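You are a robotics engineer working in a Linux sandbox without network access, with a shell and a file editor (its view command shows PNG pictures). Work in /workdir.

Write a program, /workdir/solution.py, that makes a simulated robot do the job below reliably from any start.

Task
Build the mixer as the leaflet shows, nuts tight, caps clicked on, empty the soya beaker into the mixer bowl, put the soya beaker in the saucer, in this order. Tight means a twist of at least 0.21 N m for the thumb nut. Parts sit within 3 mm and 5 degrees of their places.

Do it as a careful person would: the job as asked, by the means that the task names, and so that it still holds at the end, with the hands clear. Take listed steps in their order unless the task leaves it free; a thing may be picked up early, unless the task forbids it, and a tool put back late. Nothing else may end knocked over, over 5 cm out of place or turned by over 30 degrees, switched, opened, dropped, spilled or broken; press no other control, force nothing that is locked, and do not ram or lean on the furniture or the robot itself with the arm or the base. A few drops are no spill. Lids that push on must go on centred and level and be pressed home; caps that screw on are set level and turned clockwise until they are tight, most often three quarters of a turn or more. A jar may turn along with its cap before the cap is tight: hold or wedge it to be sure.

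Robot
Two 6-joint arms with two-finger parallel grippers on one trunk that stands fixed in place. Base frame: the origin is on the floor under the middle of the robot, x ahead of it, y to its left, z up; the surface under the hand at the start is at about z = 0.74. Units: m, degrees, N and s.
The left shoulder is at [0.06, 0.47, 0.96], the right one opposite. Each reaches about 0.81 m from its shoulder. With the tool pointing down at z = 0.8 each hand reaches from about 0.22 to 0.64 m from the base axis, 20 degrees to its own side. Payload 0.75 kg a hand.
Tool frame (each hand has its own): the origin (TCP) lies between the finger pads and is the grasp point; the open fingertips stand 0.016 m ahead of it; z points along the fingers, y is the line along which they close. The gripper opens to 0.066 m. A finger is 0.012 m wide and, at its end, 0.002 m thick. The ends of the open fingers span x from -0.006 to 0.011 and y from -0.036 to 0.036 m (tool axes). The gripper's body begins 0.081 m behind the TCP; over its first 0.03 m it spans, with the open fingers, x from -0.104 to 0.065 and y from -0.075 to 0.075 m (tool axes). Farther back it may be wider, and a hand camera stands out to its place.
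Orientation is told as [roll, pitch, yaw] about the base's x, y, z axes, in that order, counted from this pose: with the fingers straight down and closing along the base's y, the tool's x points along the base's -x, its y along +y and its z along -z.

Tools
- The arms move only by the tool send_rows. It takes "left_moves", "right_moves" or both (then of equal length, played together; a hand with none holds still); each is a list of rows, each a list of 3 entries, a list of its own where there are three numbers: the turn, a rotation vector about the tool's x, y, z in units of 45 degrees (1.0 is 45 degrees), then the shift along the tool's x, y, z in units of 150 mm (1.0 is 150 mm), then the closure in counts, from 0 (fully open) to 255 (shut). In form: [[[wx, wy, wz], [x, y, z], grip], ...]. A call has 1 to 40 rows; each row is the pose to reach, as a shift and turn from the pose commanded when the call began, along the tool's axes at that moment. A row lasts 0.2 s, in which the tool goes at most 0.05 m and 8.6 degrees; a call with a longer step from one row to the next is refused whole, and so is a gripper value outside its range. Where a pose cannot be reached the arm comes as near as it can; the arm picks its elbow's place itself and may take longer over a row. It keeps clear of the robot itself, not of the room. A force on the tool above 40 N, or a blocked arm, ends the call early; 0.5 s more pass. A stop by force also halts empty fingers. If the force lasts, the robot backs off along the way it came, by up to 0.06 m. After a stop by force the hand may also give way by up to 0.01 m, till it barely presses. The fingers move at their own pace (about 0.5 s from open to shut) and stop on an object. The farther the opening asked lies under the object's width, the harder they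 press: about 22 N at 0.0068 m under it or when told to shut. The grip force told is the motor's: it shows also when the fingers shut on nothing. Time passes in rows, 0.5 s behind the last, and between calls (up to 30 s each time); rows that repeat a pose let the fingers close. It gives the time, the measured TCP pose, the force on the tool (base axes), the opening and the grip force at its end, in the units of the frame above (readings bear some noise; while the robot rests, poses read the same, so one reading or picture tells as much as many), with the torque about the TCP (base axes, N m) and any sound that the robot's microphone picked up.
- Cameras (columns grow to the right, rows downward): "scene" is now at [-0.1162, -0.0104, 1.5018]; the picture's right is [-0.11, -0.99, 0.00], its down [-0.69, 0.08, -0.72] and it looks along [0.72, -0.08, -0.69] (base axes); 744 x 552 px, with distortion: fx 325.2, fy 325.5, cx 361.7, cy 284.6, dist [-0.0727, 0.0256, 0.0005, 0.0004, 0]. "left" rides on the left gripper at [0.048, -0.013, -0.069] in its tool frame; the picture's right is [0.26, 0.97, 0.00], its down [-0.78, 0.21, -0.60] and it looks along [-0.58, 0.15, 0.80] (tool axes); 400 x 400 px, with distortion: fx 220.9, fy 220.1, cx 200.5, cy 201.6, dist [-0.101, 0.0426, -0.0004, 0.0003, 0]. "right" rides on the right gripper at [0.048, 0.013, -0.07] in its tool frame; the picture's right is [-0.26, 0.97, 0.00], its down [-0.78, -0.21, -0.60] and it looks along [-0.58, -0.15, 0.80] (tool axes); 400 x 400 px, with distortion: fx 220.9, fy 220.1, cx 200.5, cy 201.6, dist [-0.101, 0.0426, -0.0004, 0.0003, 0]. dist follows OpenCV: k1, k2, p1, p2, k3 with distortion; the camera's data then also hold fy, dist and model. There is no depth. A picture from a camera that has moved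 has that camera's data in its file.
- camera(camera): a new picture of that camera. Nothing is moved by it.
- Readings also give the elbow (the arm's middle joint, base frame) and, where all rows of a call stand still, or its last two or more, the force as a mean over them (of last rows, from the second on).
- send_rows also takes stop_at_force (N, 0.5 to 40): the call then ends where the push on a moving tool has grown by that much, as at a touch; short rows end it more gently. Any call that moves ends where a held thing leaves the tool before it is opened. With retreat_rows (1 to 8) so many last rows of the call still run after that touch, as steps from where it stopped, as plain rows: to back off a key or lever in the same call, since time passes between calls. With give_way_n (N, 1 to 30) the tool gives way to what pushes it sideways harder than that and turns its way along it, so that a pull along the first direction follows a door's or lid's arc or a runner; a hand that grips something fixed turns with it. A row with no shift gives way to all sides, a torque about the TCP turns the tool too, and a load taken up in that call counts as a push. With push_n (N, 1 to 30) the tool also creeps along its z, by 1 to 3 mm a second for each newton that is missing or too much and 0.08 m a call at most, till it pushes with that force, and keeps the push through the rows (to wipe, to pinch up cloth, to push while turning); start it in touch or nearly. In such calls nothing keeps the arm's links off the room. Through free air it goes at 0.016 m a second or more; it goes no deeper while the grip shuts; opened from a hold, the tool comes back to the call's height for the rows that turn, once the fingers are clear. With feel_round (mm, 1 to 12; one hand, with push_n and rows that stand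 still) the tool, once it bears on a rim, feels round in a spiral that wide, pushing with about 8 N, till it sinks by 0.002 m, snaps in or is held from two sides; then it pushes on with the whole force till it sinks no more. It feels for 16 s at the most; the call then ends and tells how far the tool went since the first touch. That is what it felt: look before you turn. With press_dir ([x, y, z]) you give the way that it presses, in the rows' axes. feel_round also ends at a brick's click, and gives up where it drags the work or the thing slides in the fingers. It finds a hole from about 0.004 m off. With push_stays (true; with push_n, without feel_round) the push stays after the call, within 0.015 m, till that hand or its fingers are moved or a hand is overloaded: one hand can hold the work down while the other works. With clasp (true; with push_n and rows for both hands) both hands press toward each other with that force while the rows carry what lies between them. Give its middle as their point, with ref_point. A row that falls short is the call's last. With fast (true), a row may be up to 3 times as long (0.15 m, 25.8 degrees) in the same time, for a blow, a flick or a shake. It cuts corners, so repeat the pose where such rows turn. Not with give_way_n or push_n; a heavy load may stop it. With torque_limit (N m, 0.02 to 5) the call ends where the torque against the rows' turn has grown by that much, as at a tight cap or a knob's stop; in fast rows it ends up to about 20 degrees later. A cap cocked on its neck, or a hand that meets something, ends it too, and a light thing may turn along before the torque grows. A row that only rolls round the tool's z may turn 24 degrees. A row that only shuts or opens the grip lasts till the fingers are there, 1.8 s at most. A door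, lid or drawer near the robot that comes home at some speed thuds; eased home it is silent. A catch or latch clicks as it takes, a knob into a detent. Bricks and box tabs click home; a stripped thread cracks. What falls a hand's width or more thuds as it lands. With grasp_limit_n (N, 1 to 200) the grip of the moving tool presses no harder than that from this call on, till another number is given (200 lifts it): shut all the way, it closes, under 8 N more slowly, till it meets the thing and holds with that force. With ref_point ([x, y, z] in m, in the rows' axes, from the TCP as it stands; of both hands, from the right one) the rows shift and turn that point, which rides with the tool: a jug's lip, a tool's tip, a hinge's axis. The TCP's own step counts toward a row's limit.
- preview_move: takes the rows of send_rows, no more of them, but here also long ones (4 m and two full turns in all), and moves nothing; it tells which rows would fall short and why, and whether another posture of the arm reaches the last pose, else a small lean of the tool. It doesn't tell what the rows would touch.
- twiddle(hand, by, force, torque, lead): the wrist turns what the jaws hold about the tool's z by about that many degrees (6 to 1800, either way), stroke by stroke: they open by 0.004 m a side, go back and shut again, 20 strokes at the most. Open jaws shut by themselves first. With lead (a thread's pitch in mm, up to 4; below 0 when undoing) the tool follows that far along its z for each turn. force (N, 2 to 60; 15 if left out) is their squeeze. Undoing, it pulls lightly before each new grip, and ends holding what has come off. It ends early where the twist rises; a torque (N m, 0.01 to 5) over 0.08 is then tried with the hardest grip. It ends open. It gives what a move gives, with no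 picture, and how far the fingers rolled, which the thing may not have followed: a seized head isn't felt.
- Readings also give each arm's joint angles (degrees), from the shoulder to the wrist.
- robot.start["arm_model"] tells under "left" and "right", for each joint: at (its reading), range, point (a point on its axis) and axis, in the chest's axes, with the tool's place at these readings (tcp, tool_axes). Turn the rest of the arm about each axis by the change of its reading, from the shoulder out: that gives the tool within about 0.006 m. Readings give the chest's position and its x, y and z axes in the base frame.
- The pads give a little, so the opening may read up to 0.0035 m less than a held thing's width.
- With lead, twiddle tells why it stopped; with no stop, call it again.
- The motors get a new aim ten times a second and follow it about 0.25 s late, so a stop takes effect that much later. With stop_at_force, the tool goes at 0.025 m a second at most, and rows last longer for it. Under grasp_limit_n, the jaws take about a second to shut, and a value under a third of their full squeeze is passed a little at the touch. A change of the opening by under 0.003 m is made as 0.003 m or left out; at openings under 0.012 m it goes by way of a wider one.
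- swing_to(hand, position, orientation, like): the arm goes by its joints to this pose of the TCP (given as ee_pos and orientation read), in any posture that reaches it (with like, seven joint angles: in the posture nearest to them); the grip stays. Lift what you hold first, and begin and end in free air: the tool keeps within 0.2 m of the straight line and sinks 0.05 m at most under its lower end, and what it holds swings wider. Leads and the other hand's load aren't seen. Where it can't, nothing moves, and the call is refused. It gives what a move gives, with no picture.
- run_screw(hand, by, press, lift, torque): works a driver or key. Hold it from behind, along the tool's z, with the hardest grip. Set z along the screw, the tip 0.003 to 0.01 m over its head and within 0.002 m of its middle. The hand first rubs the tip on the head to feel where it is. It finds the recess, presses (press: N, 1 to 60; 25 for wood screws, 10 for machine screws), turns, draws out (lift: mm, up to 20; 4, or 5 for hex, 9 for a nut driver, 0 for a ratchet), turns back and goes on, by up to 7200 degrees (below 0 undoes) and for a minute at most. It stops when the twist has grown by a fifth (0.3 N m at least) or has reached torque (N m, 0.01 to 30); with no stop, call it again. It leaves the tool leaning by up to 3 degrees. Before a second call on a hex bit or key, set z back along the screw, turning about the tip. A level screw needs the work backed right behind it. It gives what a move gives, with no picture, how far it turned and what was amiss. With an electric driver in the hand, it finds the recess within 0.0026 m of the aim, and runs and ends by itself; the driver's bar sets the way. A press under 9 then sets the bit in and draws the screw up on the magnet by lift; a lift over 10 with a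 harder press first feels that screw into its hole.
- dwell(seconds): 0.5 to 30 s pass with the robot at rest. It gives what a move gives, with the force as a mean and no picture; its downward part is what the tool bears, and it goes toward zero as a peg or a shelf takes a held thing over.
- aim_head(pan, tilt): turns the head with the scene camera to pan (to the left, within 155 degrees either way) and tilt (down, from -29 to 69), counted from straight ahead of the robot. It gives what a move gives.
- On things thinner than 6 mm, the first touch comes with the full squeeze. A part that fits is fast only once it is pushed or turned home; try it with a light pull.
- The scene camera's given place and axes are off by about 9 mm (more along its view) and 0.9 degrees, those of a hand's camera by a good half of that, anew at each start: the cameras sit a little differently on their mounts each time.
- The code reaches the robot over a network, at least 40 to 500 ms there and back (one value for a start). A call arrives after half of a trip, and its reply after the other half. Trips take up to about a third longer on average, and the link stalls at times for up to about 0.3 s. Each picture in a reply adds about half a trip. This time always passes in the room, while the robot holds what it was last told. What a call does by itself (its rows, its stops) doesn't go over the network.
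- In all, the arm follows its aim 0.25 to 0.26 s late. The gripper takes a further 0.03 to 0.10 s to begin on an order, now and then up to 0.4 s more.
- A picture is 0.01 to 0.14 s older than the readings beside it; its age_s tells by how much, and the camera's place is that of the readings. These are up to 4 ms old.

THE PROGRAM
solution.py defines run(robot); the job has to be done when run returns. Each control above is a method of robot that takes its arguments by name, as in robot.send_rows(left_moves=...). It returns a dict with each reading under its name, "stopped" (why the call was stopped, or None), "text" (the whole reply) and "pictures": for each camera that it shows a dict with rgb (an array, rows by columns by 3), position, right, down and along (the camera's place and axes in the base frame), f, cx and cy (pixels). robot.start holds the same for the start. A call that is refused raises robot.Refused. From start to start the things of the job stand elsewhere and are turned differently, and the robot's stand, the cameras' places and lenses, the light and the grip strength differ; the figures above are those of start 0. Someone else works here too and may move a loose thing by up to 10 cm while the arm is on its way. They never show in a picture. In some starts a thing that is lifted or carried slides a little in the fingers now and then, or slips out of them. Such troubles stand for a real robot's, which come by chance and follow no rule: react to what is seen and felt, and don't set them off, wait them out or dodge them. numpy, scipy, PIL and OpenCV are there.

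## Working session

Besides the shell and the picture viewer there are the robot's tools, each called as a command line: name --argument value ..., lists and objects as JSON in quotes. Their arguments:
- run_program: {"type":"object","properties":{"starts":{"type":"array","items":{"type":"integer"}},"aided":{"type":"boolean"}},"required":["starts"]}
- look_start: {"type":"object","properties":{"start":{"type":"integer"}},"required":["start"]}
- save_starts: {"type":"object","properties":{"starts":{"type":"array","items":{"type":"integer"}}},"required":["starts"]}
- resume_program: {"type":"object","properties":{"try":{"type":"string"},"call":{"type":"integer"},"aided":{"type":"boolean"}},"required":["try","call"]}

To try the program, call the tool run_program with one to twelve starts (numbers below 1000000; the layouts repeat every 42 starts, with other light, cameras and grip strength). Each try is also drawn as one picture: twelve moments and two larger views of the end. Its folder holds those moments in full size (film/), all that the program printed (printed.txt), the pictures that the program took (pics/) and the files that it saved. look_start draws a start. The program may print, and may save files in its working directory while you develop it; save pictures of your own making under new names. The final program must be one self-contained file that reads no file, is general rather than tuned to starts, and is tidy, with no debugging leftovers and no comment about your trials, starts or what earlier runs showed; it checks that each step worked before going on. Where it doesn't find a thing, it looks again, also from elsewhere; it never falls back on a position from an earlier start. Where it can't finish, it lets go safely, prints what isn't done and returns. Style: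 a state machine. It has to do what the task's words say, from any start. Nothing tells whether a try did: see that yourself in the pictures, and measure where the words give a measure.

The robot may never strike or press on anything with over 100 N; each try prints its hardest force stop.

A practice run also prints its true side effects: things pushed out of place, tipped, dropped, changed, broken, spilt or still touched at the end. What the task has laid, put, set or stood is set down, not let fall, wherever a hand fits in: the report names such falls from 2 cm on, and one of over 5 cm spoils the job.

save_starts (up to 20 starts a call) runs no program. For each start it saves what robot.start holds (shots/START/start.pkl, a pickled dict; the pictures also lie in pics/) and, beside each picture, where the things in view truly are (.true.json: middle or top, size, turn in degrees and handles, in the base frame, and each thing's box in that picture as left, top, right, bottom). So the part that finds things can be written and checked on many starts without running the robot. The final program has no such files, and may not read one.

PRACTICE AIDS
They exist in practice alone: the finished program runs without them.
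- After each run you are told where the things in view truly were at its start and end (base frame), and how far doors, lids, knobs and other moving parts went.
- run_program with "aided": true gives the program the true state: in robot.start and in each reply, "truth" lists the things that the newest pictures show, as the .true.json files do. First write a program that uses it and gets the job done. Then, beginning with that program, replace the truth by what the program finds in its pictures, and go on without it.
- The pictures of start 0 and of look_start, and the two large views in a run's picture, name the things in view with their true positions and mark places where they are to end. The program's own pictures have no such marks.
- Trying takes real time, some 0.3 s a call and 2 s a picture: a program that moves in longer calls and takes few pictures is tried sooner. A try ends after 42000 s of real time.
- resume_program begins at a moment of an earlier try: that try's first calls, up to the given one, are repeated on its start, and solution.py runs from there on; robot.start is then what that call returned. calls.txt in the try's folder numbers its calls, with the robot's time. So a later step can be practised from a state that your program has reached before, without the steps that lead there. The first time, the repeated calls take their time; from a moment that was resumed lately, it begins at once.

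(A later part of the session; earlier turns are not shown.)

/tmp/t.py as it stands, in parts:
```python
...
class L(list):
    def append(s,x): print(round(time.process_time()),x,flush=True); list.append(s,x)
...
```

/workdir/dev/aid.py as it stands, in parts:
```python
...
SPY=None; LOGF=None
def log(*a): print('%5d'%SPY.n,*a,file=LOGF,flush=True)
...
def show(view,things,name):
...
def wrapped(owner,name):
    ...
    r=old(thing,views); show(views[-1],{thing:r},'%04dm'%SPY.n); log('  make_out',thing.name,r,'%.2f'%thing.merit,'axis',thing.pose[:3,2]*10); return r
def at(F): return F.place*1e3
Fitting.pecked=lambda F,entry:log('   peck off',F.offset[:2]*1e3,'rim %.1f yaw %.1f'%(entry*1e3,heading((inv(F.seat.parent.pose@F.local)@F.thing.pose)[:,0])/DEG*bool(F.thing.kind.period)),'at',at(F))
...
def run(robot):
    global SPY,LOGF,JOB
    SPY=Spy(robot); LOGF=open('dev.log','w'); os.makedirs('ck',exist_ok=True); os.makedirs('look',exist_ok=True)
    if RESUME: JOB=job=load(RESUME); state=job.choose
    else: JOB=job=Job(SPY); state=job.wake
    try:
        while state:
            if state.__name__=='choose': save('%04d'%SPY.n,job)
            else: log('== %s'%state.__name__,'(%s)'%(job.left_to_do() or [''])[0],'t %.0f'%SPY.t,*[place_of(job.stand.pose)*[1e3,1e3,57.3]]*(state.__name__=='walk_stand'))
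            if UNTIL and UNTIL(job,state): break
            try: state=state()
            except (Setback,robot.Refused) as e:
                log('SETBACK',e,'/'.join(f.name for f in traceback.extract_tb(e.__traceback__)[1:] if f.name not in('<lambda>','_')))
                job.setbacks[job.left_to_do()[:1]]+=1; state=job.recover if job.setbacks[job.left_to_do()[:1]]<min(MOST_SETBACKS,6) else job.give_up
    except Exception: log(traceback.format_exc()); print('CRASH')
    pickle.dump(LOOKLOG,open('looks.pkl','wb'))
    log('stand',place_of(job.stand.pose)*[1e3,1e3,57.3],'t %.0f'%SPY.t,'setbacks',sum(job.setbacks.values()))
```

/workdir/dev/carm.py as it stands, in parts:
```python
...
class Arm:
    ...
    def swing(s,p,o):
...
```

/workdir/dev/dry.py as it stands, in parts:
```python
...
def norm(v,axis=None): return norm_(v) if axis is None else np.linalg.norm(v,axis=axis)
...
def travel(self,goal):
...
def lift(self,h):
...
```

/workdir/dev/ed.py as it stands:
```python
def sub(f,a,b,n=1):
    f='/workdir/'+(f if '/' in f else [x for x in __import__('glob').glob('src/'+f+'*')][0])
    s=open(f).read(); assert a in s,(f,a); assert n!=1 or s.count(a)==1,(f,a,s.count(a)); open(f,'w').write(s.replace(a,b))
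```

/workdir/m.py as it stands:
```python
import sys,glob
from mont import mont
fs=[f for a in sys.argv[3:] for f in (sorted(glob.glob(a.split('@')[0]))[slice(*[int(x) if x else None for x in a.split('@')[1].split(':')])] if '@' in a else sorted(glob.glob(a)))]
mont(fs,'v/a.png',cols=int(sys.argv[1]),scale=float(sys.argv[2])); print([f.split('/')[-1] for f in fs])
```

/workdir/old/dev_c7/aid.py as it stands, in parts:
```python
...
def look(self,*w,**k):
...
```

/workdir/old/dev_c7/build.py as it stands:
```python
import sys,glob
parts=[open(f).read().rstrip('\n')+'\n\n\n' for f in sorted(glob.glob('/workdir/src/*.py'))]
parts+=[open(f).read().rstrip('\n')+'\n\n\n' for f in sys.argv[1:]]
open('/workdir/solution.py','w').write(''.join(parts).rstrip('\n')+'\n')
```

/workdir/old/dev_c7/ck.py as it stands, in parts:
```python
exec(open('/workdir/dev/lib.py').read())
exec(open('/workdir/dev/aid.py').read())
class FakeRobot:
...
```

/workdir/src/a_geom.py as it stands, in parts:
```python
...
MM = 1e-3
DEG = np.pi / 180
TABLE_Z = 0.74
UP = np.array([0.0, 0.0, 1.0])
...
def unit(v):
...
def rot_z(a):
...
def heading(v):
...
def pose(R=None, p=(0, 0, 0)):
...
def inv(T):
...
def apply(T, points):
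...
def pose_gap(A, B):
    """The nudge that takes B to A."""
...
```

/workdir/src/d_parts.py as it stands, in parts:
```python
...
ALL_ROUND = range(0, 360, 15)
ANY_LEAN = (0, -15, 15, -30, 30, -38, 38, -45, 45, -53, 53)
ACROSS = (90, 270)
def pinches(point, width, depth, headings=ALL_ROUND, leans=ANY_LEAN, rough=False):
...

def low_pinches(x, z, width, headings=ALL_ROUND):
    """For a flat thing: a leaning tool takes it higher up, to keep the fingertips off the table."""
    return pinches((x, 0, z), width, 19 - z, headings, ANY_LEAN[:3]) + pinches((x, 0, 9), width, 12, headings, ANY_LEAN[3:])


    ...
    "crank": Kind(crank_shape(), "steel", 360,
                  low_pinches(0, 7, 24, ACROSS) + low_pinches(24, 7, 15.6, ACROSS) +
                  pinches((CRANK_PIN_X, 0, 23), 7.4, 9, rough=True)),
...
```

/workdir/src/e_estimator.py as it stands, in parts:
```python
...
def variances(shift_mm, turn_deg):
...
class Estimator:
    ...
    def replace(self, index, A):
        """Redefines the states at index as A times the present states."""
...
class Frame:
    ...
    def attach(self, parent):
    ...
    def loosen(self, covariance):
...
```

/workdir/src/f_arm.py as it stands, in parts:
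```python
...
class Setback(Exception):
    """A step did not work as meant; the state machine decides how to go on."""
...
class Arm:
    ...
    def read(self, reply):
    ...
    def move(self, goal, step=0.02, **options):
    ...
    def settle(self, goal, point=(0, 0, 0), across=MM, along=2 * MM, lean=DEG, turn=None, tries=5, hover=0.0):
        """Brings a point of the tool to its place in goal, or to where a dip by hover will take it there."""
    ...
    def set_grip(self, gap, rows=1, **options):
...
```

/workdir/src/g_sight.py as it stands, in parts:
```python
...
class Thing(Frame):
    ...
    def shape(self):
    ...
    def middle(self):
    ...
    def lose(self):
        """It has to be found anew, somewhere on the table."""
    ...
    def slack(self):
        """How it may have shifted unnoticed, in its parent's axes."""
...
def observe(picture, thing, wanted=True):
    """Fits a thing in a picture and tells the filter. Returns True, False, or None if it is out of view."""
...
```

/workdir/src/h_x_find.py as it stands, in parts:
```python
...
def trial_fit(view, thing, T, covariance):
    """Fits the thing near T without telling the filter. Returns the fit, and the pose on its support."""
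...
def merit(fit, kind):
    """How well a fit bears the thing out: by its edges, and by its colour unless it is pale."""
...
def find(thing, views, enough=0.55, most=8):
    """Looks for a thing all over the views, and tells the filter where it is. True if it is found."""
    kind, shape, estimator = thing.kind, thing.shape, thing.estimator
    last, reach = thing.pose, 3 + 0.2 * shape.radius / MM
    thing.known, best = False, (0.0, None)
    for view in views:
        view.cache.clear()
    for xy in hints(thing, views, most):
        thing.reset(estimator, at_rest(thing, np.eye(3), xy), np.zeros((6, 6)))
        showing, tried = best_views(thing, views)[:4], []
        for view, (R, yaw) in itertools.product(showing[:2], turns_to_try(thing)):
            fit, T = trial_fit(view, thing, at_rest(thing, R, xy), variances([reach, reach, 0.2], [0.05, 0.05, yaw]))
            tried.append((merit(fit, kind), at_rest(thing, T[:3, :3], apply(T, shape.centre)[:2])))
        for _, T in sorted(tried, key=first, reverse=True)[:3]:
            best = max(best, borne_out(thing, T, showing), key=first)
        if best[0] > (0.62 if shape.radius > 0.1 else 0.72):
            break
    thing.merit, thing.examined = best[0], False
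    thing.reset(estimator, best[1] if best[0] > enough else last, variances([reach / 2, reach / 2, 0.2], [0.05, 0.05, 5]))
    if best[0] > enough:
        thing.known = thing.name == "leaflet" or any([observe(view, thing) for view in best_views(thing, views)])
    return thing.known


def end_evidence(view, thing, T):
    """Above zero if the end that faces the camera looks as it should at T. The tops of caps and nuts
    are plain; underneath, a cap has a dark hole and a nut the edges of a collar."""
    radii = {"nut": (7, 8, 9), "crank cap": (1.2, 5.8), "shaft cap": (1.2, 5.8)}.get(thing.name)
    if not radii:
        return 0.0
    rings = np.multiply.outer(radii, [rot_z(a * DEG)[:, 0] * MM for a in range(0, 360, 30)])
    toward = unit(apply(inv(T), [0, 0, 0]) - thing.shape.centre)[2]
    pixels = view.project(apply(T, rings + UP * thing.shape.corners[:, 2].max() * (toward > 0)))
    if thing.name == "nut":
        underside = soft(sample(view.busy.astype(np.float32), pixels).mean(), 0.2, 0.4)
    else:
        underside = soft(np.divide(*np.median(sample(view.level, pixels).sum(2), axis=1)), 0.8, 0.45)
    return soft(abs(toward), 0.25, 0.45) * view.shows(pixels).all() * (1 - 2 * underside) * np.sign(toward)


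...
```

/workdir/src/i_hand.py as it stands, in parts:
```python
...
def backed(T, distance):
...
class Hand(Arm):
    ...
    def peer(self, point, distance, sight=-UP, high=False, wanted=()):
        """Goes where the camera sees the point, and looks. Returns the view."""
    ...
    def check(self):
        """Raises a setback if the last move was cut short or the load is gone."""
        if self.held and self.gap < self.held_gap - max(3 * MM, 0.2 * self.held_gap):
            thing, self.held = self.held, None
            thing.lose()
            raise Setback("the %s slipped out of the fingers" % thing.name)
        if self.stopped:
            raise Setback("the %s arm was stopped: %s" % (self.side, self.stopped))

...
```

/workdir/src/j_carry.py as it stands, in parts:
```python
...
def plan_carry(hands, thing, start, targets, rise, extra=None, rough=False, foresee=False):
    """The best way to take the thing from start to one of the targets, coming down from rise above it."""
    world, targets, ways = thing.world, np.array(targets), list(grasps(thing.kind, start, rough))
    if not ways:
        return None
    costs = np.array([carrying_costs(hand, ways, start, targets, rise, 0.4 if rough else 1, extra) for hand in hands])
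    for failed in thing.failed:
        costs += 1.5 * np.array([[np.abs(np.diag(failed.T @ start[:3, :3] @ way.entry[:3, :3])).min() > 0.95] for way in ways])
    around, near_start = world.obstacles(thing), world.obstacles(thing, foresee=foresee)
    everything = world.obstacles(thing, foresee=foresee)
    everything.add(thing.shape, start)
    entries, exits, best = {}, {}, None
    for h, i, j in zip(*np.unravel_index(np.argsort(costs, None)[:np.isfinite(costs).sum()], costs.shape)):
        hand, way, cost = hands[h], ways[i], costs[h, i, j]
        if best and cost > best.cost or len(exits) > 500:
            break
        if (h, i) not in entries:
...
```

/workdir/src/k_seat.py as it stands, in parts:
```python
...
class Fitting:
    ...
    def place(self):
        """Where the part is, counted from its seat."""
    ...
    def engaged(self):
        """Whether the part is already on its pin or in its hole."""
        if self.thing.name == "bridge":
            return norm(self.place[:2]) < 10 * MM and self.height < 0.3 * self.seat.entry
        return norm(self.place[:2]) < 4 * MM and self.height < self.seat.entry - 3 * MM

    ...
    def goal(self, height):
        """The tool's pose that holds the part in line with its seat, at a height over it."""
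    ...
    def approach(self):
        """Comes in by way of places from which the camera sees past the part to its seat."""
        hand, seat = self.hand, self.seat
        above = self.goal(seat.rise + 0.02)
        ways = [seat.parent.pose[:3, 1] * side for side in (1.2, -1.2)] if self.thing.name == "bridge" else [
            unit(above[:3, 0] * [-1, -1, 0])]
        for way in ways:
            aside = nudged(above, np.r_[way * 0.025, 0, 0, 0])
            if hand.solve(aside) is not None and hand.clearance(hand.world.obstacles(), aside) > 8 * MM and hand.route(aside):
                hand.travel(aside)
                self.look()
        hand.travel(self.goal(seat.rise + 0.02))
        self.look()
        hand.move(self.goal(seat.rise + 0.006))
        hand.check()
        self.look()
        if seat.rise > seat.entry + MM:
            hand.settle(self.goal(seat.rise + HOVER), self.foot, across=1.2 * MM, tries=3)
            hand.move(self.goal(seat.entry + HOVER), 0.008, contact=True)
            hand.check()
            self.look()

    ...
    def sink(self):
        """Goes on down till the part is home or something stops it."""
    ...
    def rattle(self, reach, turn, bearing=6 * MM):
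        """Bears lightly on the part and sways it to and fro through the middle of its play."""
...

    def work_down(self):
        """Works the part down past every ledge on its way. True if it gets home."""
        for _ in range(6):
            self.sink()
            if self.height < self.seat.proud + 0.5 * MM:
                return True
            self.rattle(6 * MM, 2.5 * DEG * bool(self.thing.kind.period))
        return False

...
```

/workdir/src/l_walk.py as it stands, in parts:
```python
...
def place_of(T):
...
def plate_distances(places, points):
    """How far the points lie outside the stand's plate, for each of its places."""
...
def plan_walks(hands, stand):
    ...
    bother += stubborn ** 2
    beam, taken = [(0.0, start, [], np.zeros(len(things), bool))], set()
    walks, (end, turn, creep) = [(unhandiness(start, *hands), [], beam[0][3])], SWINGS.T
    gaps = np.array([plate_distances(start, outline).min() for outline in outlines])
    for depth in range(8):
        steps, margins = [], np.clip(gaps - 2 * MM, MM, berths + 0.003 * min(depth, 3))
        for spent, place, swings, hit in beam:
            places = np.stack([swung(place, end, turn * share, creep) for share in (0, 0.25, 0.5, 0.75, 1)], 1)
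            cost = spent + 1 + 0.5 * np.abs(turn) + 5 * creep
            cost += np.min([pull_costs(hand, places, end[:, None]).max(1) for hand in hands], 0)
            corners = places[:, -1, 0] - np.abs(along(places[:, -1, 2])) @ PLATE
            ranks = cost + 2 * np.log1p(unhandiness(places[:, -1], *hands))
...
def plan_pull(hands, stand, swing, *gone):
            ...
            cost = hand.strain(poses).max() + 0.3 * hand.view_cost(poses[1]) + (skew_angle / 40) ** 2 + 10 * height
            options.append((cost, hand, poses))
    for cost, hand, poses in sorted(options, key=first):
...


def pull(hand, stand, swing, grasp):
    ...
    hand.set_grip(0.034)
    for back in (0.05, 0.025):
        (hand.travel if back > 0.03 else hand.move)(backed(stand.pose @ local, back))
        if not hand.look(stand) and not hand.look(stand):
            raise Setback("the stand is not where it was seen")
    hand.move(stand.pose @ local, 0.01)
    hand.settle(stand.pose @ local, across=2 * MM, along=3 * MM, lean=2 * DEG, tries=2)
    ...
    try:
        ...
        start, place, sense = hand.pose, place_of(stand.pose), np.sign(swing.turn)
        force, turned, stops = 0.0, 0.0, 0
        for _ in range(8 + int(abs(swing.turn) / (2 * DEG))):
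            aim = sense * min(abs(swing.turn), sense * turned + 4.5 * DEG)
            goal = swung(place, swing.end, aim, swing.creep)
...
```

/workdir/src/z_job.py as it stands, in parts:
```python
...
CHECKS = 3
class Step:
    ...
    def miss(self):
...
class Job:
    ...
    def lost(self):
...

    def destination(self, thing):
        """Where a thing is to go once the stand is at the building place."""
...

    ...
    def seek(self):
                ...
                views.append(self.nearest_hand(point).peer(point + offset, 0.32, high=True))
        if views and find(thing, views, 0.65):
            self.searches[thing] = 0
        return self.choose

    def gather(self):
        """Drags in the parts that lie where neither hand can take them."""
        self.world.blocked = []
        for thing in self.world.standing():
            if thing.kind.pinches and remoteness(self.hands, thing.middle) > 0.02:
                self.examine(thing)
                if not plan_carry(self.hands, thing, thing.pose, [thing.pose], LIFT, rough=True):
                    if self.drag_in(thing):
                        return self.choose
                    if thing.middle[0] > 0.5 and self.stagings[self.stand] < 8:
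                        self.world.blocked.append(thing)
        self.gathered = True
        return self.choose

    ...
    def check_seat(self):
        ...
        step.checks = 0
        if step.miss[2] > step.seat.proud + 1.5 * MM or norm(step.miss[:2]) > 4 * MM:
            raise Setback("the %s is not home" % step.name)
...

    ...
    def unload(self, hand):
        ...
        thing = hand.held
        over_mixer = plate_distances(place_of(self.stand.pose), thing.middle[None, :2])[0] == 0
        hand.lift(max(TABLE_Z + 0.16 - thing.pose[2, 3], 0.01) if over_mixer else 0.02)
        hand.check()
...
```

```bash
cd /workdir && grep -E "pull|pick|drag|== walk|SETB" runs/072_start69/dev.log | sed 's/  */ /g; s/(fit the bowl)//' | cut -c1-130; python m.py 2 0.6 runs/072_start69/film/*@0:1 runs/072_start69/film/*@5:6
```

```text
 39 == walk_stand  t 74 [526.1 43.9 94.4]
 39 pick bridge right cost 0.2 lean 0 w 42 [290.3 -7.6 745. ] -> [ 476. -552. 740.]
 60 == walk_stand  t 152 [526.1 44.2 94.4]
 66 pick nut right cost 0.5 lean 15 w 28 [ 406.7 -207.3 747.1] -> [ 452. -360. 740.]
 88 == walk_stand  t 228 [526.4 43.7 94.4]
 93 pick nut right cost 0.5 lean 0 w 28 [388.8 -7. 746.8] -> [ 512. -396. 740.]
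 114 == walk_stand  t 303 [525.1 42.8 95.5]
 120 pick shaft cap right cost 0.4 lean 0 w 18 [ 455.7 -171.5 748.1] -> [ 488. -492. 740.]
 140 == walk_stand  t 376 [525.2 43.1 94.9]
 162 pull left 1.0 41 [525. 43.4 94.9] want [446.1 5.6 135.9] guess [484.8 41.3 114.4]
 166 == walk_stand  t 450 [484.6 52.6 113.2]
 192 pull left 1.0 41 [484.6 52.6 113.2] want [421.3 -7.9 154.2] guess [421.7 -7.2 153.8]
 196 == walk_stand  t 534 [417.7 -4.1 149.9]
 196 pick paddle right cost 0.6 lean 0 w 12 [ 518.3 -288.4 807.1] -> [ 548. -300. 740.]
 216 == walk_stand  t 586 [417.7 -4.1 149.9]
 236 pull right 1.0 41 [417.7 -4.1 149.9] want [403.1 -90.4 190.9] guess [ 392.9 -89.4 -168.8]
 240 == walk_stand  t 638 [ 395.7 -95.8 -170.4]
 256 pull right -1.0 -11 [ 395.7 -95.8 -170.4] want [ 397.4 -119.7 -181.4] guess [ 393.1 -120.2 178.8]
 260 == walk_stand  t 688 [ 385.4 -120. 179.9]
 277 pull right -1.0 32 creep [ 385.4 -120. 179.9] want [413.6 -40.3 211.9] guess [ 408.3 -71.4 -159.9]
 281 == walk_stand  t 734 [ 391.3 -72.1 -160.8]
 299 pull right -1.0 -24 [ 391.3 -72.1 -160.8] want [ 397.8 -123.7 -184.8] guess [ 389.7 -126.6 174.6]
 303 == walk_stand  t 780 [ 379. -128.6 176.8]
 309 SETBACK the stand is not where it was seen walk_stand/pull
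 340 == walk_stand  t 882 [ 379.7 -128.8 -3.4]
 348 SETBACK the stand is not where it was seen walk_stand/pull
 379 == walk_stand  t 994 [ 378.4 -128. 176.7]
 387 SETBACK the stand is not where it was seen walk_stand/pull
 418 == walk_stand  t 1102 [ 380.2 -129.4 -3.4]
 426 SETBACK the stand is not where it was seen walk_stand/pull
 457 == walk_stand  t 1220 [ 379.7 -124.7 -3.3]
 475 pull right 1.0 32 creep [ 379.7 -124.7 -3.3] want [412.2 -46.7 28.7] guess [406.8 -76.8 18.4]
 479 == walk_stand  t 1288 [387.8 -76.5 17.5]
 506 pull right 1.0 -17 creep [387.8 -76.5 17.5] want [ 419.2 -108.9 0.5] guess [408.8 -96.5 6.5]
 510 == walk_stand  t 1347 [408.7 -96.7 6.7]
 524 pull right 1.0 -11 [408.7 -96.7 6.7] want [ 409.2 -120.7 -4.3] guess [ 406.2 -120. -3.5]
 528 == walk_stand  t 1385 [ 399.2 -120.2 -2.9]
 535 SETBACK the stand is not where it was seen walk_stand/pull
 566 == walk_stand  t 1480 [ 398.9 -118.9 -2.9]
 584 pull right -1.0 -24 [ 398.9 -118.9 -2.9] want [412.3 -68.7 -26.9] guess [416.5 -70.1 -27.1]
 588 == walk_stand  t 1534 [416.2 -67.2 -25.8]
 593 SETBACK the stand is not where it was seen walk_stand/pull
['00_0s.png', '05_364s.png']
```

View /workdir/v/a.png

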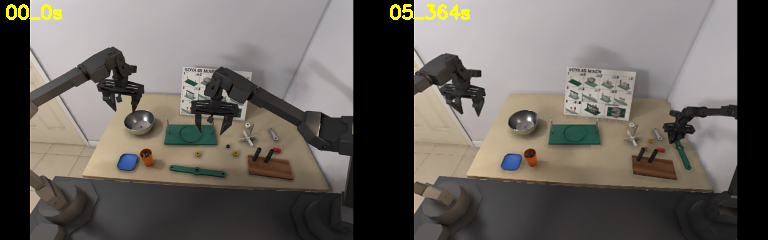

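```bash
cd /workdir && grep -h -H "slipped" runs/*/dev.log | sed 's/  */ /g; s/SETBACK the//; s/slipped out of the fingers//; s/.dev.log//' | cut -c1-120; cat src/h_world.py; python m.py 3 0.5 runs/072_start64/look/035*.jpg runs/072_start64/look/036*.jpg
```

```text
runs/051_start71: 295  paddle  fetch/pick_up/check
runs/054_start88: 504  nut  fit/approach/travel/check
runs/054_start89: 647  nut  fit/approach/travel/check
runs/055_start88: 503  nut  fit/approach/travel/check
runs/062_start8: 394  bridge  fit/approach/travel/check
runs/062_start8: 622  nut  fetch/pick_up/check
runs/063_start12: 339  bridge  fit/approach/travel/check
runs/063_start19: 493  bridge  fit/approach/travel/check
runs/070_start47: 72  nut  walk_stand/stage_any/stage/pick_up/check
runs/072_start130: 689  crank  fit/approach/travel/check
runs/072_start63: 488  bridge  fetch/pick_up/check
runs/072_start64: 359  bridge  fit/find_way_in/peck/check
# ---------------------------------------------------------------------------
# The table and what stands on it
# ---------------------------------------------------------------------------

CELL = 4 * MM
CELLS = np.mgrid[0.14:0.92:CELL, -0.78:0.54:CELL].transpose(1, 2, 0)


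def read_map(image, points):
    """The values of a map over CELLS at a table of points."""
    return sample(image.astype(np.float32), ((points[..., :2] - CELLS[0, 0]) / CELL)[..., ::-1])


class Obstacles:
    FAR = 0.03

    def __init__(self, bodies, wall):
        self.wall, self.clouds = wall, []
        for body in bodies:
            self.add(*body)

    def add(self, shape, T):
        self.clouds.append((apply(T, shape.centre), shape.radius, apply(T, shape.cloud)))

    def clearance(self, shape, T):
        """How near a shape at T comes to the table, the wall at its right or any of the things."""
        centre, back, low = apply(T, shape.centre), inv(T), apply(T, shape.corners).min(0)
        least = min(self.FAR, low[2] - TABLE_Z, low[1] - self.wall)
        for middle, radius, cloud in self.clouds:
            if norm(middle - centre) < radius + shape.radius + least:
                least = shape.distance(apply(back, cloud), least)
        return least


class Relief:
    """A map of how high the obstacles reach, to try many poses of a shape at once."""

    def __init__(self, obstacles):
        heights = np.full(CELLS.shape[:2], TABLE_Z)
        heights[(CELLS[..., 0] < 0.2) | (CELLS[..., 1] < obstacles.wall)] = 1.0
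        for _, _, cloud in obstacles.clouds:
            np.maximum.at(heights, self.cells(cloud), cloud[:, 2])
        self.heights = cv2.dilate(heights, cv2.getStructuringElement(cv2.MORPH_ELLIPSE, (5, 5)))

    @staticmethod
    def cells(points):
        return tuple(np.clip(np.round((points[..., k] - CELLS[0, 0, k]) / CELL).astype(int), 0, CELLS.shape[k] - 1)
                     for k in (0, 1))

    def headroom(self, shape, poses):
        rooms = []
        for some in np.array_split(poses, len(poses) // 200 + 1):
            points = shape.cloud[::2] @ some[:, :3, :3].transpose(0, 2, 1) + some[:, None, :3, 3]
            rooms.append((points[..., 2] - self.heights[self.cells(points)]).min(1))
        return np.concatenate(rooms)


class World:
    SUPPORTS = {"board": 8 * MM, "stand": PLATE_TOP * MM}

    def __init__(self):
        self.estimator = Estimator()
        self.things = [Thing(self, name) for name in KINDS for _ in range(1 + (name in ("sleeve", "nut")))]
        self.table = np.array([[0.17, -0.74], [0.83, 0.47]])
        self.wall = -0.64
        self.pegs, self.reserved, self.blocked = [], [], []

    def all(self, name):
        return [thing for thing in self.things if thing.name == name]

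    def __getitem__(self, name):
        return self.all(name)[0]

    def standing(self, *but):
        return [thing for thing in self.things if thing.known and not thing.held and thing not in but]

    def obstacles(self, *but, foresee=False):
        """With foresee, also the room that is kept for the mixer."""
        bodies = [(thing.shape, thing.pose) for thing in self.standing(*but)]
        return Obstacles(bodies + self.pegs + self.reserved * foresee, self.wall)

    def room_map(self, *but):
        """For each cell of the table, how far it is to the nearest thing or edge."""
        free = self.on_table(CELLS).astype(np.uint8)
        for _, _, cloud in self.obstacles(*but, foresee=True).clouds:
            outline = cv2.convexHull(np.round((cloud[:, 1::-1] - CELLS[0, 0, ::-1]) / CELL).astype(np.int32))
            cv2.fillConvexPoly(free, outline, 0)
        return cv2.distanceTransform(free, cv2.DIST_L2, 5) * CELL

    def on_table(self, points, margin=0.0):
        return ((points[..., :2] > self.table[0] + margin) & (points[..., :2] < self.table[1] - margin)).all(-1)

    def floor_at(self, xy):
        """The height on which a thing would rest there."""
        for name, height in self.SUPPORTS.items():
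            base = self[name]
            inside = np.abs(apply(inv(base.pose), np.r_[xy[:2], TABLE_Z])[:2]) < base.shape.corners.max(0)[:2]
            if base.known and inside.all():
                return TABLE_Z + height
        return TABLE_Z


def resting_pose(shape, R, xy, floor):
    """The pose in which a shape, turned by R, rests on the floor with its middle over xy."""
    return pose(R, np.r_[xy - (R @ shape.centre)[:2], floor - min(0, (shape.corners @ R[2]).min())])
['0354.jpg', '0365.jpg', '0367.jpg', '0369.jpg']
```

View /workdir/v/a.png

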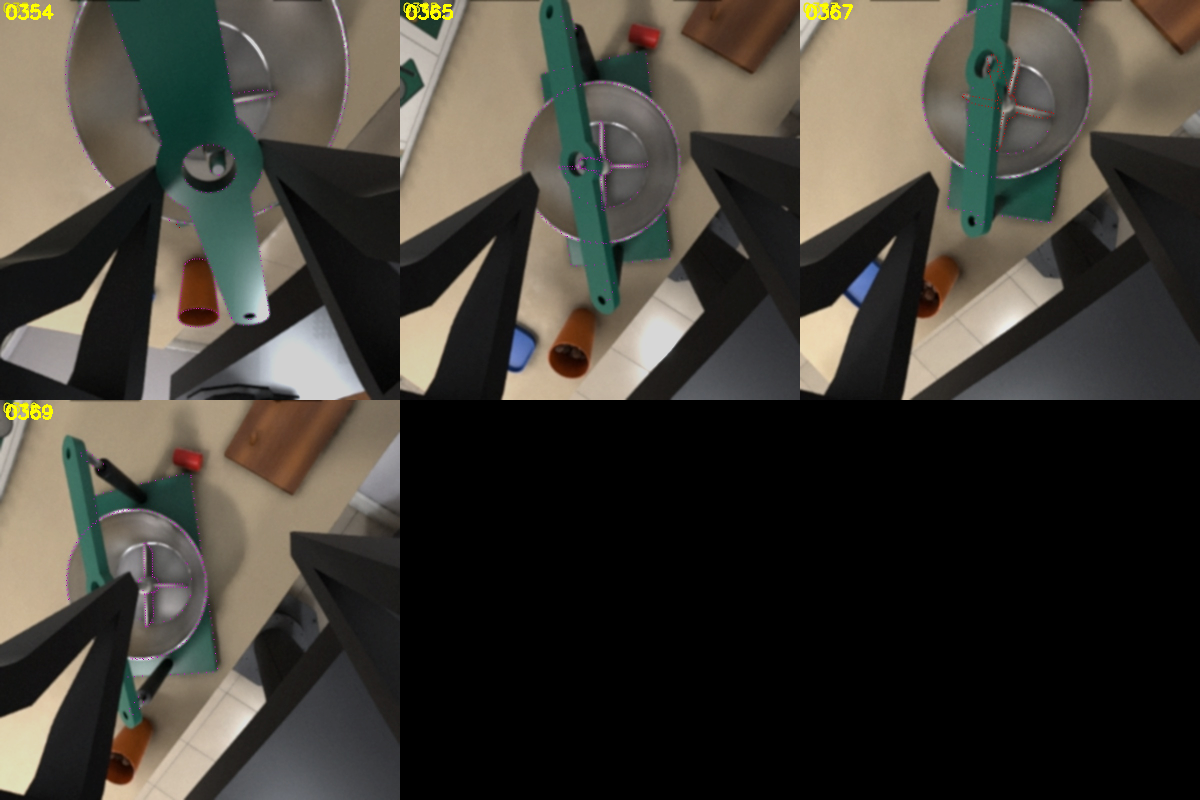

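```bash
cd /workdir && sed -n '/^class Fit/,$p' src/c_picture.py; sed -n '/^class Frame/,$p' src/e_estimator.py | head -60
```

```text
class Fit:
    """A shape's pose in a picture, with the information on it and how well the edges bear it out."""
    REACH = np.arange(-7, 7.1, 0.5)
    SCALES = (1.0, 2.0, 4.0, 8.0)
    FEWEST = 10

    def __init__(self, picture, shape, prior, spread, blockers=(), seed=0):
        self.picture, self.shape, self.blockers = picture, shape, blockers
        self.prior, self.stiffness = prior, np.linalg.inv(spread + 1e-12 * np.eye(6))
        self.pose, self.support, self.likeness, self.length, self.surprise = prior, 0.0, 0.0, 0.0, 0.0
        self.rng = np.random.default_rng(seed)
        start = self.search(spread)
        if start is not None:
            self.refine(start)

    def contour(self, T, most=220):
        contour = Contour(self.picture, self.shape, T, self.blockers, most)
        return contour if contour.count >= self.FEWEST else None

    def search(self, spread):
        """A random search that narrows from the prior's spread down to about a pixel."""
        T, contour = self.prior, self.contour(self.prior, 90)
        if contour is None:
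            return None
        moves = np.einsum("nia,nib->ab", contour.motion, contour.motion) / contour.count
        width = np.sqrt(np.trace(moves @ spread))
        size = np.sqrt(contour.pixels.var(0).sum())
        cloud, turn = spread * 1.7, 0
        while width > 1.0:
            scale = max(s for s in self.SCALES if s <= max(1.0, min(width / 2.5, size / 2.5)))
            count = int(np.clip(25 * (width / scale) ** 2, 350, 4000))
            tries = self.rng.standard_normal((count, 6)) @ np.linalg.cholesky(cloud + 1e-14 * np.eye(6)).T
            tries[0] = 0
            off = tries + pose_gap(T, self.prior)
            cost = 0.5 * ((off @ self.stiffness) * off).sum(1)
            T = nudged(T, tries[np.argmax(30 * self.scores(contour, tries, scale) - cost)])
            width, turn = min(width * 0.6, 3 * scale), turn + 1
            cloud = np.linalg.inv(self.stiffness + 3 * moves / width ** 2)
            if turn % 2:
                contour, anchor = self.contour(T, 90), T
                if contour is None:
                    return None
            else:
                contour.pixels = contour.pixels + contour.motion @ pose_gap(T, anchor)
        return T

    def scores(self, contour, tries, scale):
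        pixels = contour.pixels + (tries @ contour.motion.reshape(-1, 6).T).reshape(len(tries), -1, 2)
        nx, ny = contour.normal.T
        share = np.where(contour.crease, 0.0, 0.65)
        taste = np.column_stack([share * nx, share * ny, 0.5 * (nx * nx - ny * ny), nx * ny])
        answer = np.zeros(pixels.shape[:2])
        for material in np.unique(contour.material):
            these = contour.material == material
            field = sample(self.picture.edge_field(material, scale), pixels[:, these])
            answer[:, these] = np.einsum("tnc,nc->tn", field, taste[these])
        answer = np.where(self.picture.shows(pixels, 1), np.clip(answer, -0.2, 1.0), 0.15)
        return answer @ contour.weight / contour.weight.sum()

    def profiles(self, contour):
        """Along each normal: the strength of an edge, and the material's look inside and outside it."""
        pixels = contour.pixels[:, None] + contour.normal[:, None] * self.REACH[:, None]
        colour = sample(self.picture.level, pixels)
        change = np.sqrt(((colour[:, 4:-2] - colour[:, 2:-4]) ** 2).mean(2))
        strength = change / (0.012 + 0.03 * colour[:, 3:-3].mean(2))
        look = np.zeros(pixels.shape[:2])
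        for material in np.unique(contour.material):
            these = contour.material == material
            look[these] = sample(self.picture.looks(material), pixels[these])
        inner, outer = look[:, :-6], look[:, 6:]
        gate = np.where(contour.crease[:, None], 0.5, 0.25 + 0.75 * np.clip(inner - outer, 0, 1))
        shape = change * np.sqrt(gate)
        peak = (shape[:, 1:-1] >= shape[:, :-2]) & (shape[:, 1:-1] > shape[:, 2:])
        bend = np.minimum(shape[:, 2:] + shape[:, :-2] - 2 * shape[:, 1:-1], -1e-9)
        place = self.REACH[4:-4] + np.clip(0.25 * (shape[:, :-2] - shape[:, 2:]) / bend, -0.25, 0.25)
        trust = (soft(strength, 0.5, 2.0) * (0.6 + 0.4 * soft(strength, 2.0, 10.0)))[:, 1:-1] * peak
        return place, trust, gate[:, 1:-1], inner[:, 1:-1]

    def refine(self, T):
        for windows in ((2.0, 1.4, 1.0), (1.0, 0.7, 0.7)):
            contour = self.contour(T)
            if contour is None:
                return
            place, trust, gate, inner = self.profiles(contour)
            J, rows = contour.jacobian, np.arange(contour.count)
            apart = np.linalg.norm(contour.pixels[:, None] - contour.pixels, axis=2)
            model_error = 0.12 * MM * self.picture.focal[0] / contour.points[:, 2].mean()
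            shared = (0.2 ** 2 * (1 + contour.normal @ contour.normal.T) + (0.25 ** 2 + model_error ** 2) *
                      (contour.edge[:, None] == contour.edge) * np.exp(-apart / 25))
            step, off = np.zeros(6), pose_gap(T, self.prior)
            for window in windows:
                miss = place - (J @ step)[:, None]
                vote = trust * gate / (1 + (miss / (1.5 * window)) ** 2) ** 2
                best = vote.argmax(1)
                found, weight = place[rows, best], vote[rows, best]
                solved = np.linalg.solve(shared + np.diag((0.5 * window) ** 2 / (weight + 1e-6)), J)
                self.information, pull = J.T @ solved, solved.T @ found
                step = np.linalg.solve(self.information + self.stiffness, pull - self.stiffness @ off)
            T = nudged(T, step)
        self.pose, self.pull = T, pull - self.information @ step
        miss = np.abs(place - (J @ step)[:, None])
        share = contour.weight / contour.weight.sum()
        self.support = share @ (soft(trust, 0.1, 0.5) * soft(miss, 1.6, 0.8)).max(1)
        self.likeness = share @ inner[rows, miss.argmin(1)]
        self.length = contour.weight.sum()
        self.surprise = float(np.sqrt((off + step) @ self.stiffness @ (off + step)))
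        self.seen, self.found, self.votes = contour, found, weight
class Frame:
    """An estimated pose that rides on a parent: the base, a hand or another thing."""

    def __init__(self, estimator, parent, local, covariance):
        self.estimator, self.parent, self.local = estimator, parent, local
        self.index = estimator.enrol(self, covariance)

    def shift(self, step):
        self.local = nudged(self.local, step)

    def locate(self):
        """The pose in the base frame, and its twist for each state of the filter."""
        outer, J = self.parent.locate()
        T = outer @ self.local
        J[:, self.index] += twist_map(outer[:3, :3], T[:3, 3])
        return T, J

    @property
    def pose(self):
        return self.parent.pose @ self.local

    def attach(self, parent):
        self.local, A = relative(self, parent)
        self.estimator.replace(self.index, A)
        self.parent = parent

    def loosen(self, covariance):
        self.estimator.P[self.index, self.index] += covariance

    def reset(self, parent, local, covariance):
        self.parent, self.local = parent, local
        self.estimator.replace(self.index, 0)
        self.loosen(covariance)


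def relative(frame, viewer):
    """The pose of frame in viewer's frame, and its nudge for each state of the filter."""
    (T, J), (outer, Jo) = frame.locate(), viewer.locate()
    return inv(outer) @ T, np.linalg.solve(twist_map(outer[:3, :3], T[:3, 3]), J - Jo)
```

```bash
cd /workdir && python - <<'E' && python dev/build.py dev/aid.py && F=0 ./dryall.sh 3 5
exec(open('dev/ed.py').read())
sub('d_parts','''def low_pinches(x, z, width, headings=ALL_ROUND):
    """For a flat thing: a leaning tool takes it higher up, to keep the fingertips off the table."""
    return pinches((x, 0, z), width, 19 - z, headings, ANY_LEAN[:3]) + pinches((x, 0, 9), width, 12, headings, ANY_LEAN[3:])
''','''def low_pinches(x, z, width, headings=ALL_ROUND, rough=False):
    """For a flat thing: a leaning tool takes it higher up, to keep the fingertips off the table."""
    return (pinches((x, 0, z), width, 19 - z, headings, ANY_LEAN[:3], rough) +
            pinches((x, 0, 9), width, 12, headings, ANY_LEAN[3:], rough))
''')
sub('d_parts','low_pinches(24, 7, 15.6, ACROSS) +','low_pinches(24, 7, 15.6, ACROSS, True) +')
sub('k_seat','''        for _ in range(6):
            self.sink()
            if self.height < self.seat.proud + 0.5 * MM:
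                return True
            self.rattle(''','''        for count in range(6):
            self.sink()
            if self.height < self.seat.proud + 0.5 * MM:
                return True
            if count % 2:
                self.straighten()
            self.rattle(''')
sub('k_seat','''    def work_down(self):''','''    def straighten(self):
        """Looks how the part has given way in the fingers, eases off and sets it in line again."""
        self.thing.loosen(9 * self.thing.slack())
        self.look()
        self.hand.move(self.goal(self.height + 2 * MM), 0.004, contact=True)
        self.hand.check()

    def work_down(self):''')
sub('k_seat','''            return norm(self.place[:2]) < 10 * MM and self.height < 0.3 * self.seat.entry''','''            return norm(self.place[:2]) < 10 * MM and abs(self.height) < 0.3 * self.seat.entry''')
sub('k_seat','''        hand, seat = self.hand, self.seat
        above = self.goal(seat.rise + 0.02)
''','''        hand, seat = self.hand, self.seat
        if norm(self.place[:2]) < 0.025 and self.height < seat.rise:
            hand.lift(seat.rise + 0.01 - self.height)
            hand.check()
            self.look()
        above = self.goal(seat.rise + 0.02)
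''')
sub('l_walk','''    for back in (0.05, 0.025):
        (hand.travel if back > 0.03 else hand.move)(backed(stand.pose @ local, back))
        if not hand.look(stand) and not hand.look(stand):
            raise Setback("the stand is not where it was seen")
    hand.move(stand.pose @ local, 0.01)''','''    stand.failed.append(grasp[:3, :3])
    hand.travel(backed(stand.pose @ local, 0.05))
    shown = hand.look(stand) or hand.look(stand)
    hand.move(backed(stand.pose @ local, 0.025))
    hand.check()
    if not hand.look(stand) and not shown:
        stand.known = False
        raise Setback("the stand is not where it was seen")
    hand.move(stand.pose @ local, 0.01)''')
sub('l_walk','''        force, turned, stops = 0.0, 0.0, 0
''','''        force, turned, stops = 0.0, 0.0, 0
        stand.failed, stand.missed, stand.stubborn = [], 0, stand.stubborn + bool(swing.creep)
''')
sub('l_walk','cost = spent + 1 + 0.5 * np.abs(turn) + 5 * creep','cost = spent + 1 + 0.5 * np.abs(turn) + (6 + 3 * stand.stubborn) * creep')
sub('l_walk','''            options.append((cost, hand, poses))''','''            options.append((cost + 1.5 * stand.failures(R), hand, poses))''')
sub('g_sight','''    def reset(self, parent, local, covariance):
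        super().reset(parent, local, covariance)
        self.home = None
''','''    def failures(self, R):
        """How often it has eluded a tool that was turned about like R."""
        return sum(np.abs(np.diag(failed.T @ R)).min() > 0.95 for failed in self.failed)

    def reset(self, parent, local, covariance):
        super().reset(parent, local, covariance)
        self.home = None
''')
sub('j_carry','''    for failed in thing.failed:
        costs += 1.5 * np.array([[np.abs(np.diag(failed.T @ start[:3, :3] @ way.entry[:3, :3])).min() > 0.95] for way in ways])
''','''    costs += 1.5 * np.array([[thing.failures(start[:3, :3] @ way.entry[:3, :3])] for way in ways])
''')
sub('h_x_find','''    last, reach = thing.pose, 3 + 0.2 * shape.radius / MM
''','''    last, reach = thing.pose, 3 + 0.2 * shape.radius / MM
    lenience = 0.08 * (shape.radius > 0.1)  # a large outline is not matched by chance
''')
sub('h_x_find','''        if best[0] > (0.62 if shape.radius > 0.1 else 0.72):
            break
    thing.merit, thing.examined = best[0], False
    thing.reset(estimator, best[1] if best[0] > enough else last, variances([reach / 2, reach / 2, 0.2], [0.05, 0.05, 5]))
    if best[0] > enough:
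''','''        if best[0] > 0.72 - lenience:
            break
    thing.merit, thing.examined = best[0], False
    found = best[0] > enough - lenience
    thing.reset(estimator, best[1] if found else last, variances([reach / 2, reach / 2, 0.2], [0.05, 0.05, 5]))
    if found:
''')
sub('h_x_find','''def end_evidence(''','''def find_caught(thing, seat, views):
    """Looks for a dropped part on the mixer: in its seat, held up over it, or the bridge across the bowl."""
    seated, yaw, tried = seat.parent.pose @ seat.local, heading(thing.pose[:, 0]), []
    guesses = [(height, yaw) for height in np.linspace(0, min(seat.entry, 0.028), 5)]
    guesses += [(-22 * MM, yaw + turn * DEG) for turn in range(12, 180, 12) if thing.name == "bridge"]
    for height, turn in guesses:
        T, score = pose(rot_z(turn), seated[:3, 3] + UP * height), 0.0
        for view, doubt in zip(views * 2, (6, 4, 2, 2)):
            fit, T = trial_fit(view, thing, T, variances(doubt / 2, doubt))
            score += merit(fit, thing.kind) / 2 * (doubt == 2)
        tried.append((score, T))
    score, T = max(tried, key=first)
    thing.reset(thing.estimator, T, variances(2, 2))
    thing.merit = score
    thing.known = score > 0.62 and any([observe(view, thing) for view in views])
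    if thing.known:
        thing.attach(seat.parent)
    return thing.known


def end_evidence(''')
sub('z_job','''        if views and find(thing, views, 0.65):
            self.searches[thing] = 0
        return self.choose
''','''        if views and find(thing, views, 0.65):
            self.searches[thing] = 0
        elif self.step and self.step.name == thing.name and self.over_mixer(thing):
            return self.seek_on_mixer
        return self.choose

    def seek_on_mixer(self):
        """Looks whether the part that was being fitted has stayed on the mixer."""
        step, thing = self.step, self.lost[0]
        point = apply(step.seat.parent.pose @ step.seat.local, thing.shape.centre)
        outward = unit((point - self.right.shoulder) * [1, 1, 0])
        views = [self.right.peer(point, 0.15 + thing.shape.radius, unit(rot_z(turn * DEG) @ outward - 1.2 * UP))
                 for turn in (-40, 40)]
        if find_caught(thing, step.seat, views):
            self.searches[thing], step.thing, step.checks = 0, thing, CHECKS
        return self.choose
''')
sub('z_job','''    def destination(self, thing):''','''    def over_mixer(self, thing):
        return plate_distances(place_of(self.stand.pose), thing.middle[None, :2])[0] == 0

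    def destination(self, thing):''')
sub('z_job','''        over_mixer = plate_distances(place_of(self.stand.pose), thing.middle[None, :2])[0] == 0
        hand.lift(max(TABLE_Z + 0.16 - thing.pose[2, 3], 0.01) if over_mixer else 0.02)''','''        hand.lift(max(TABLE_Z + 0.16 - thing.pose[2, 3], 0.01) if self.over_mixer(thing) else 0.02)''')
sub('z_job','''        if step.miss[2] > step.seat.proud + 1.5 * MM or norm(step.miss[:2]) > 4 * MM:''','''        if not -8 * MM < step.miss[2] < step.seat.proud + 1.5 * MM or norm(step.miss[:2]) > 4 * MM:''')
s=open('dev/aid.py').read()
s=s.replace("def at(F):","""@wrapped(None,'find_caught')
def _(old,thing,seat,views):
    r=old(thing,seat,views); show(views[-1],{thing:r},'%04dm'%SPY.n); log('  find_caught',thing.name,r,'%.2f'%thing.merit,(inv(seat.parent.pose@seat.local)@thing.pose)[:3,3]*1e3); return r
@wrapped(Fitting,'straighten')
def _(old,F): a=at(F); L=F.thing.local; old(F); log('   straighten',a,at(F),'turned',pose_gap(F.thing.local,L)[3:]/DEG)
def at(F):""")
s=s.replace("'setbacks',sum(job.setbacks.values()))","'setbacks',sum(job.setbacks.values()),'mem',__import__('resource').getrusage(0).ru_maxrss//1024)")
open('dev/aid.py','w').write(s)
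E
cat > dev/x.py <<'E'
RESUME='/workdir/runs/072_start64/ck/0315.pkl'
UNTIL=lambda job,state: job.steps[5].done
E
python dev/build.py dev/aid.py dev/x.py; sed -n '313,317p;356,363p' runs/072_start64/calls.txt | cut -c1-150
```

```text
3 OK t56 mem 176 rows 5192 [ 413 -126  137] pulls 4 moves 4 
5 OK t48 mem 172 rows 5183 [ 415 -119  -46] pulls 4 moves 3 ['beaker:l4.6>(335,280)']
313 733.2 s send_rows
314 733.4 s camera
315 733.9 s camera
316 735.4 s send_rows
317 741.4 s send_rows
356 812.3 s send_rows
357 814.1 s send_rows
358 815.6 s send_rows
359 817.9 s send_rows
360 818.8 s send_rows
361 819.9 s send_rows
362 822.2 s send_rows
363 826.3 s send_rows
```

```bash
cd /workdir && cat > dev/x.py <<'E'
RESUME='/workdir/runs/072_start64/ck/0315.pkl'
UNTIL=lambda job,state: job.steps[-1].done
DROPS={'bridge':[(0,0,4),(3,0,0)],'bush':[(0,0,0)],'nut':[(0,0,0)],'crank':[(0,0,0)],'crank cap':[(0,0,0)],'shaft cap':[(0,0,0)]}
@wrapped(Fitting,'find_way_in')
def _(old,F):
    d=DROPS.get(F.thing.name)
    if not d: return old(F)
    x,y,t=d.pop(); h=F.hand; th=F.thing
    if th.name=='bridge':
        F.offset=np.array([x,y,0])*MM; F.swing=t*DEG; h.settle(F.goal(F.seat.entry+2*MM),F.foot)
    else: old(F)
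    h.set_grip(h.gap+.012,2); h.held=None; th.lose(); raise Setback('test: let go early')
E
python dev/build.py dev/aid.py dev/x.py
```

```text
(no output)
```

resume_program --try "072_start64" --call 315 --aided true

```text
start 64: the program ran to its end; ended at 1025 s after 105 calls; force stops 0; side effects: none; picture: runs/073_start64/film.png
truly, at the start (base frame, m): mixer stand middle [0.535, -0.078, 0.808], turned -107.0 degrees; mixer bowl middle [0.574, 0.249, 0.776], turned 28.0 degrees; mixer paddle middle [0.569, -0.326, 0.807], turned 83.0 degrees; mixer bridge middle [0.339, -0.094, 0.745], turned -90.0 degrees; long sleeve middle [0.388, -0.335, 0.795], turned -90.0 degrees; long sleeve middle [0.388, -0.395, 0.795], turned -90.0 degrees; shaft bush middle [0.498, -0.454, 0.75], turned -60.0 degrees; mixer crank middle [0.5, -0.557, 0.757], turned -34.0 degrees; thumb nut middle [0.395, -0.562, 0.747], turned -149.0 degrees; thumb nut middle [0.276, -0.549, 0.747], turned 134.0 degrees; shaft cap middle [0.436, -0.402, 0.748], turned -155.0 degrees; crank cap middle [0.451, -0.274, 0.751], turned -166.0 degrees; soya beaker middle [0.303, 0.137, 0.783], turned 111.0 degrees; saucer top [0.387, 0.268, 0.744], turned 94.0 degrees; peg board middle [0.36, -0.41, 0.753], turned -90.0 degrees; saucer middle [0.387, 0.268, 0.746], turned 94.0 degrees
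truly, at the end (base frame, m): mixer stand middle [0.404, -0.101, 0.808], turned -50.0 degrees; mixer bowl middle [0.405, -0.1, 0.79], turned -14.0 degrees; mixer paddle middle [0.406, -0.097, 0.825], turned 125.0 degrees; mixer bridge middle [0.41, -0.096, 0.878], turned -50.0 degrees; long sleeve middle [0.484, -0.196, 0.801], turned -86.0 degrees; long sleeve middle [0.323, -0.005, 0.801], turned -30.0 degrees; shaft bush middle [0.498, -0.454, 0.75], turned -60.0 degrees; mixer crank middle [0.5, -0.557, 0.757], turned -34.0 degrees; thumb nut middle [0.395, -0.562, 0.747], turned -149.0 degrees; thumb nut middle [0.276, -0.549, 0.747], turned 134.0 degrees; shaft cap middle [0.436, -0.402, 0.748], turned -155.0 degrees; crank cap middle [0.451, -0.274, 0.751], turned -166.0 degrees; soya beaker middle [0.303, 0.137, 0.783], turned 111.0 degrees; saucer top [0.387, 0.268, 0.744], turned 94.0 degrees; peg board middle [0.359, -0.41, 0.753], turned -90.0 degrees; saucer middle [0.387, 0.268, 0.746], turned 94.0 degrees
Not done: fit the bridge, fit the bush, fit the nut, fit the nut, fit the crank, fit the crank cap, fit the shaft cap, empty the beaker, put the beaker in the saucer
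Stopped.
```

```bash
cd /workdir && python lg.py 073_start64 335 365; python m.py 3 0.55 runs/073_start64/look/035[0-5]*.jpg
```

```text
337 look stand:None 0.00
340 SETBACK test: let go early fit
340 == recover (fit the bridge) t 782
343 == seek (fit the bridge) t 787
350 find bridge False 0.31 [416.7 -102.1 884.3]
350 == seek_on_mixer (fit the bridge) t 800
354 find_caught bridge False 0.41 [0.3 -9. 7.]
354 == seek (fit the bridge) t 815
354 == survey (fit the bridge) t 815
360 look paddle:False 0.42
362 look paddle:False 0.36
364 look paddle:False 0.32
['0350.jpg', '0352.jpg', '0354.jpg', '0354m.jpg']
```

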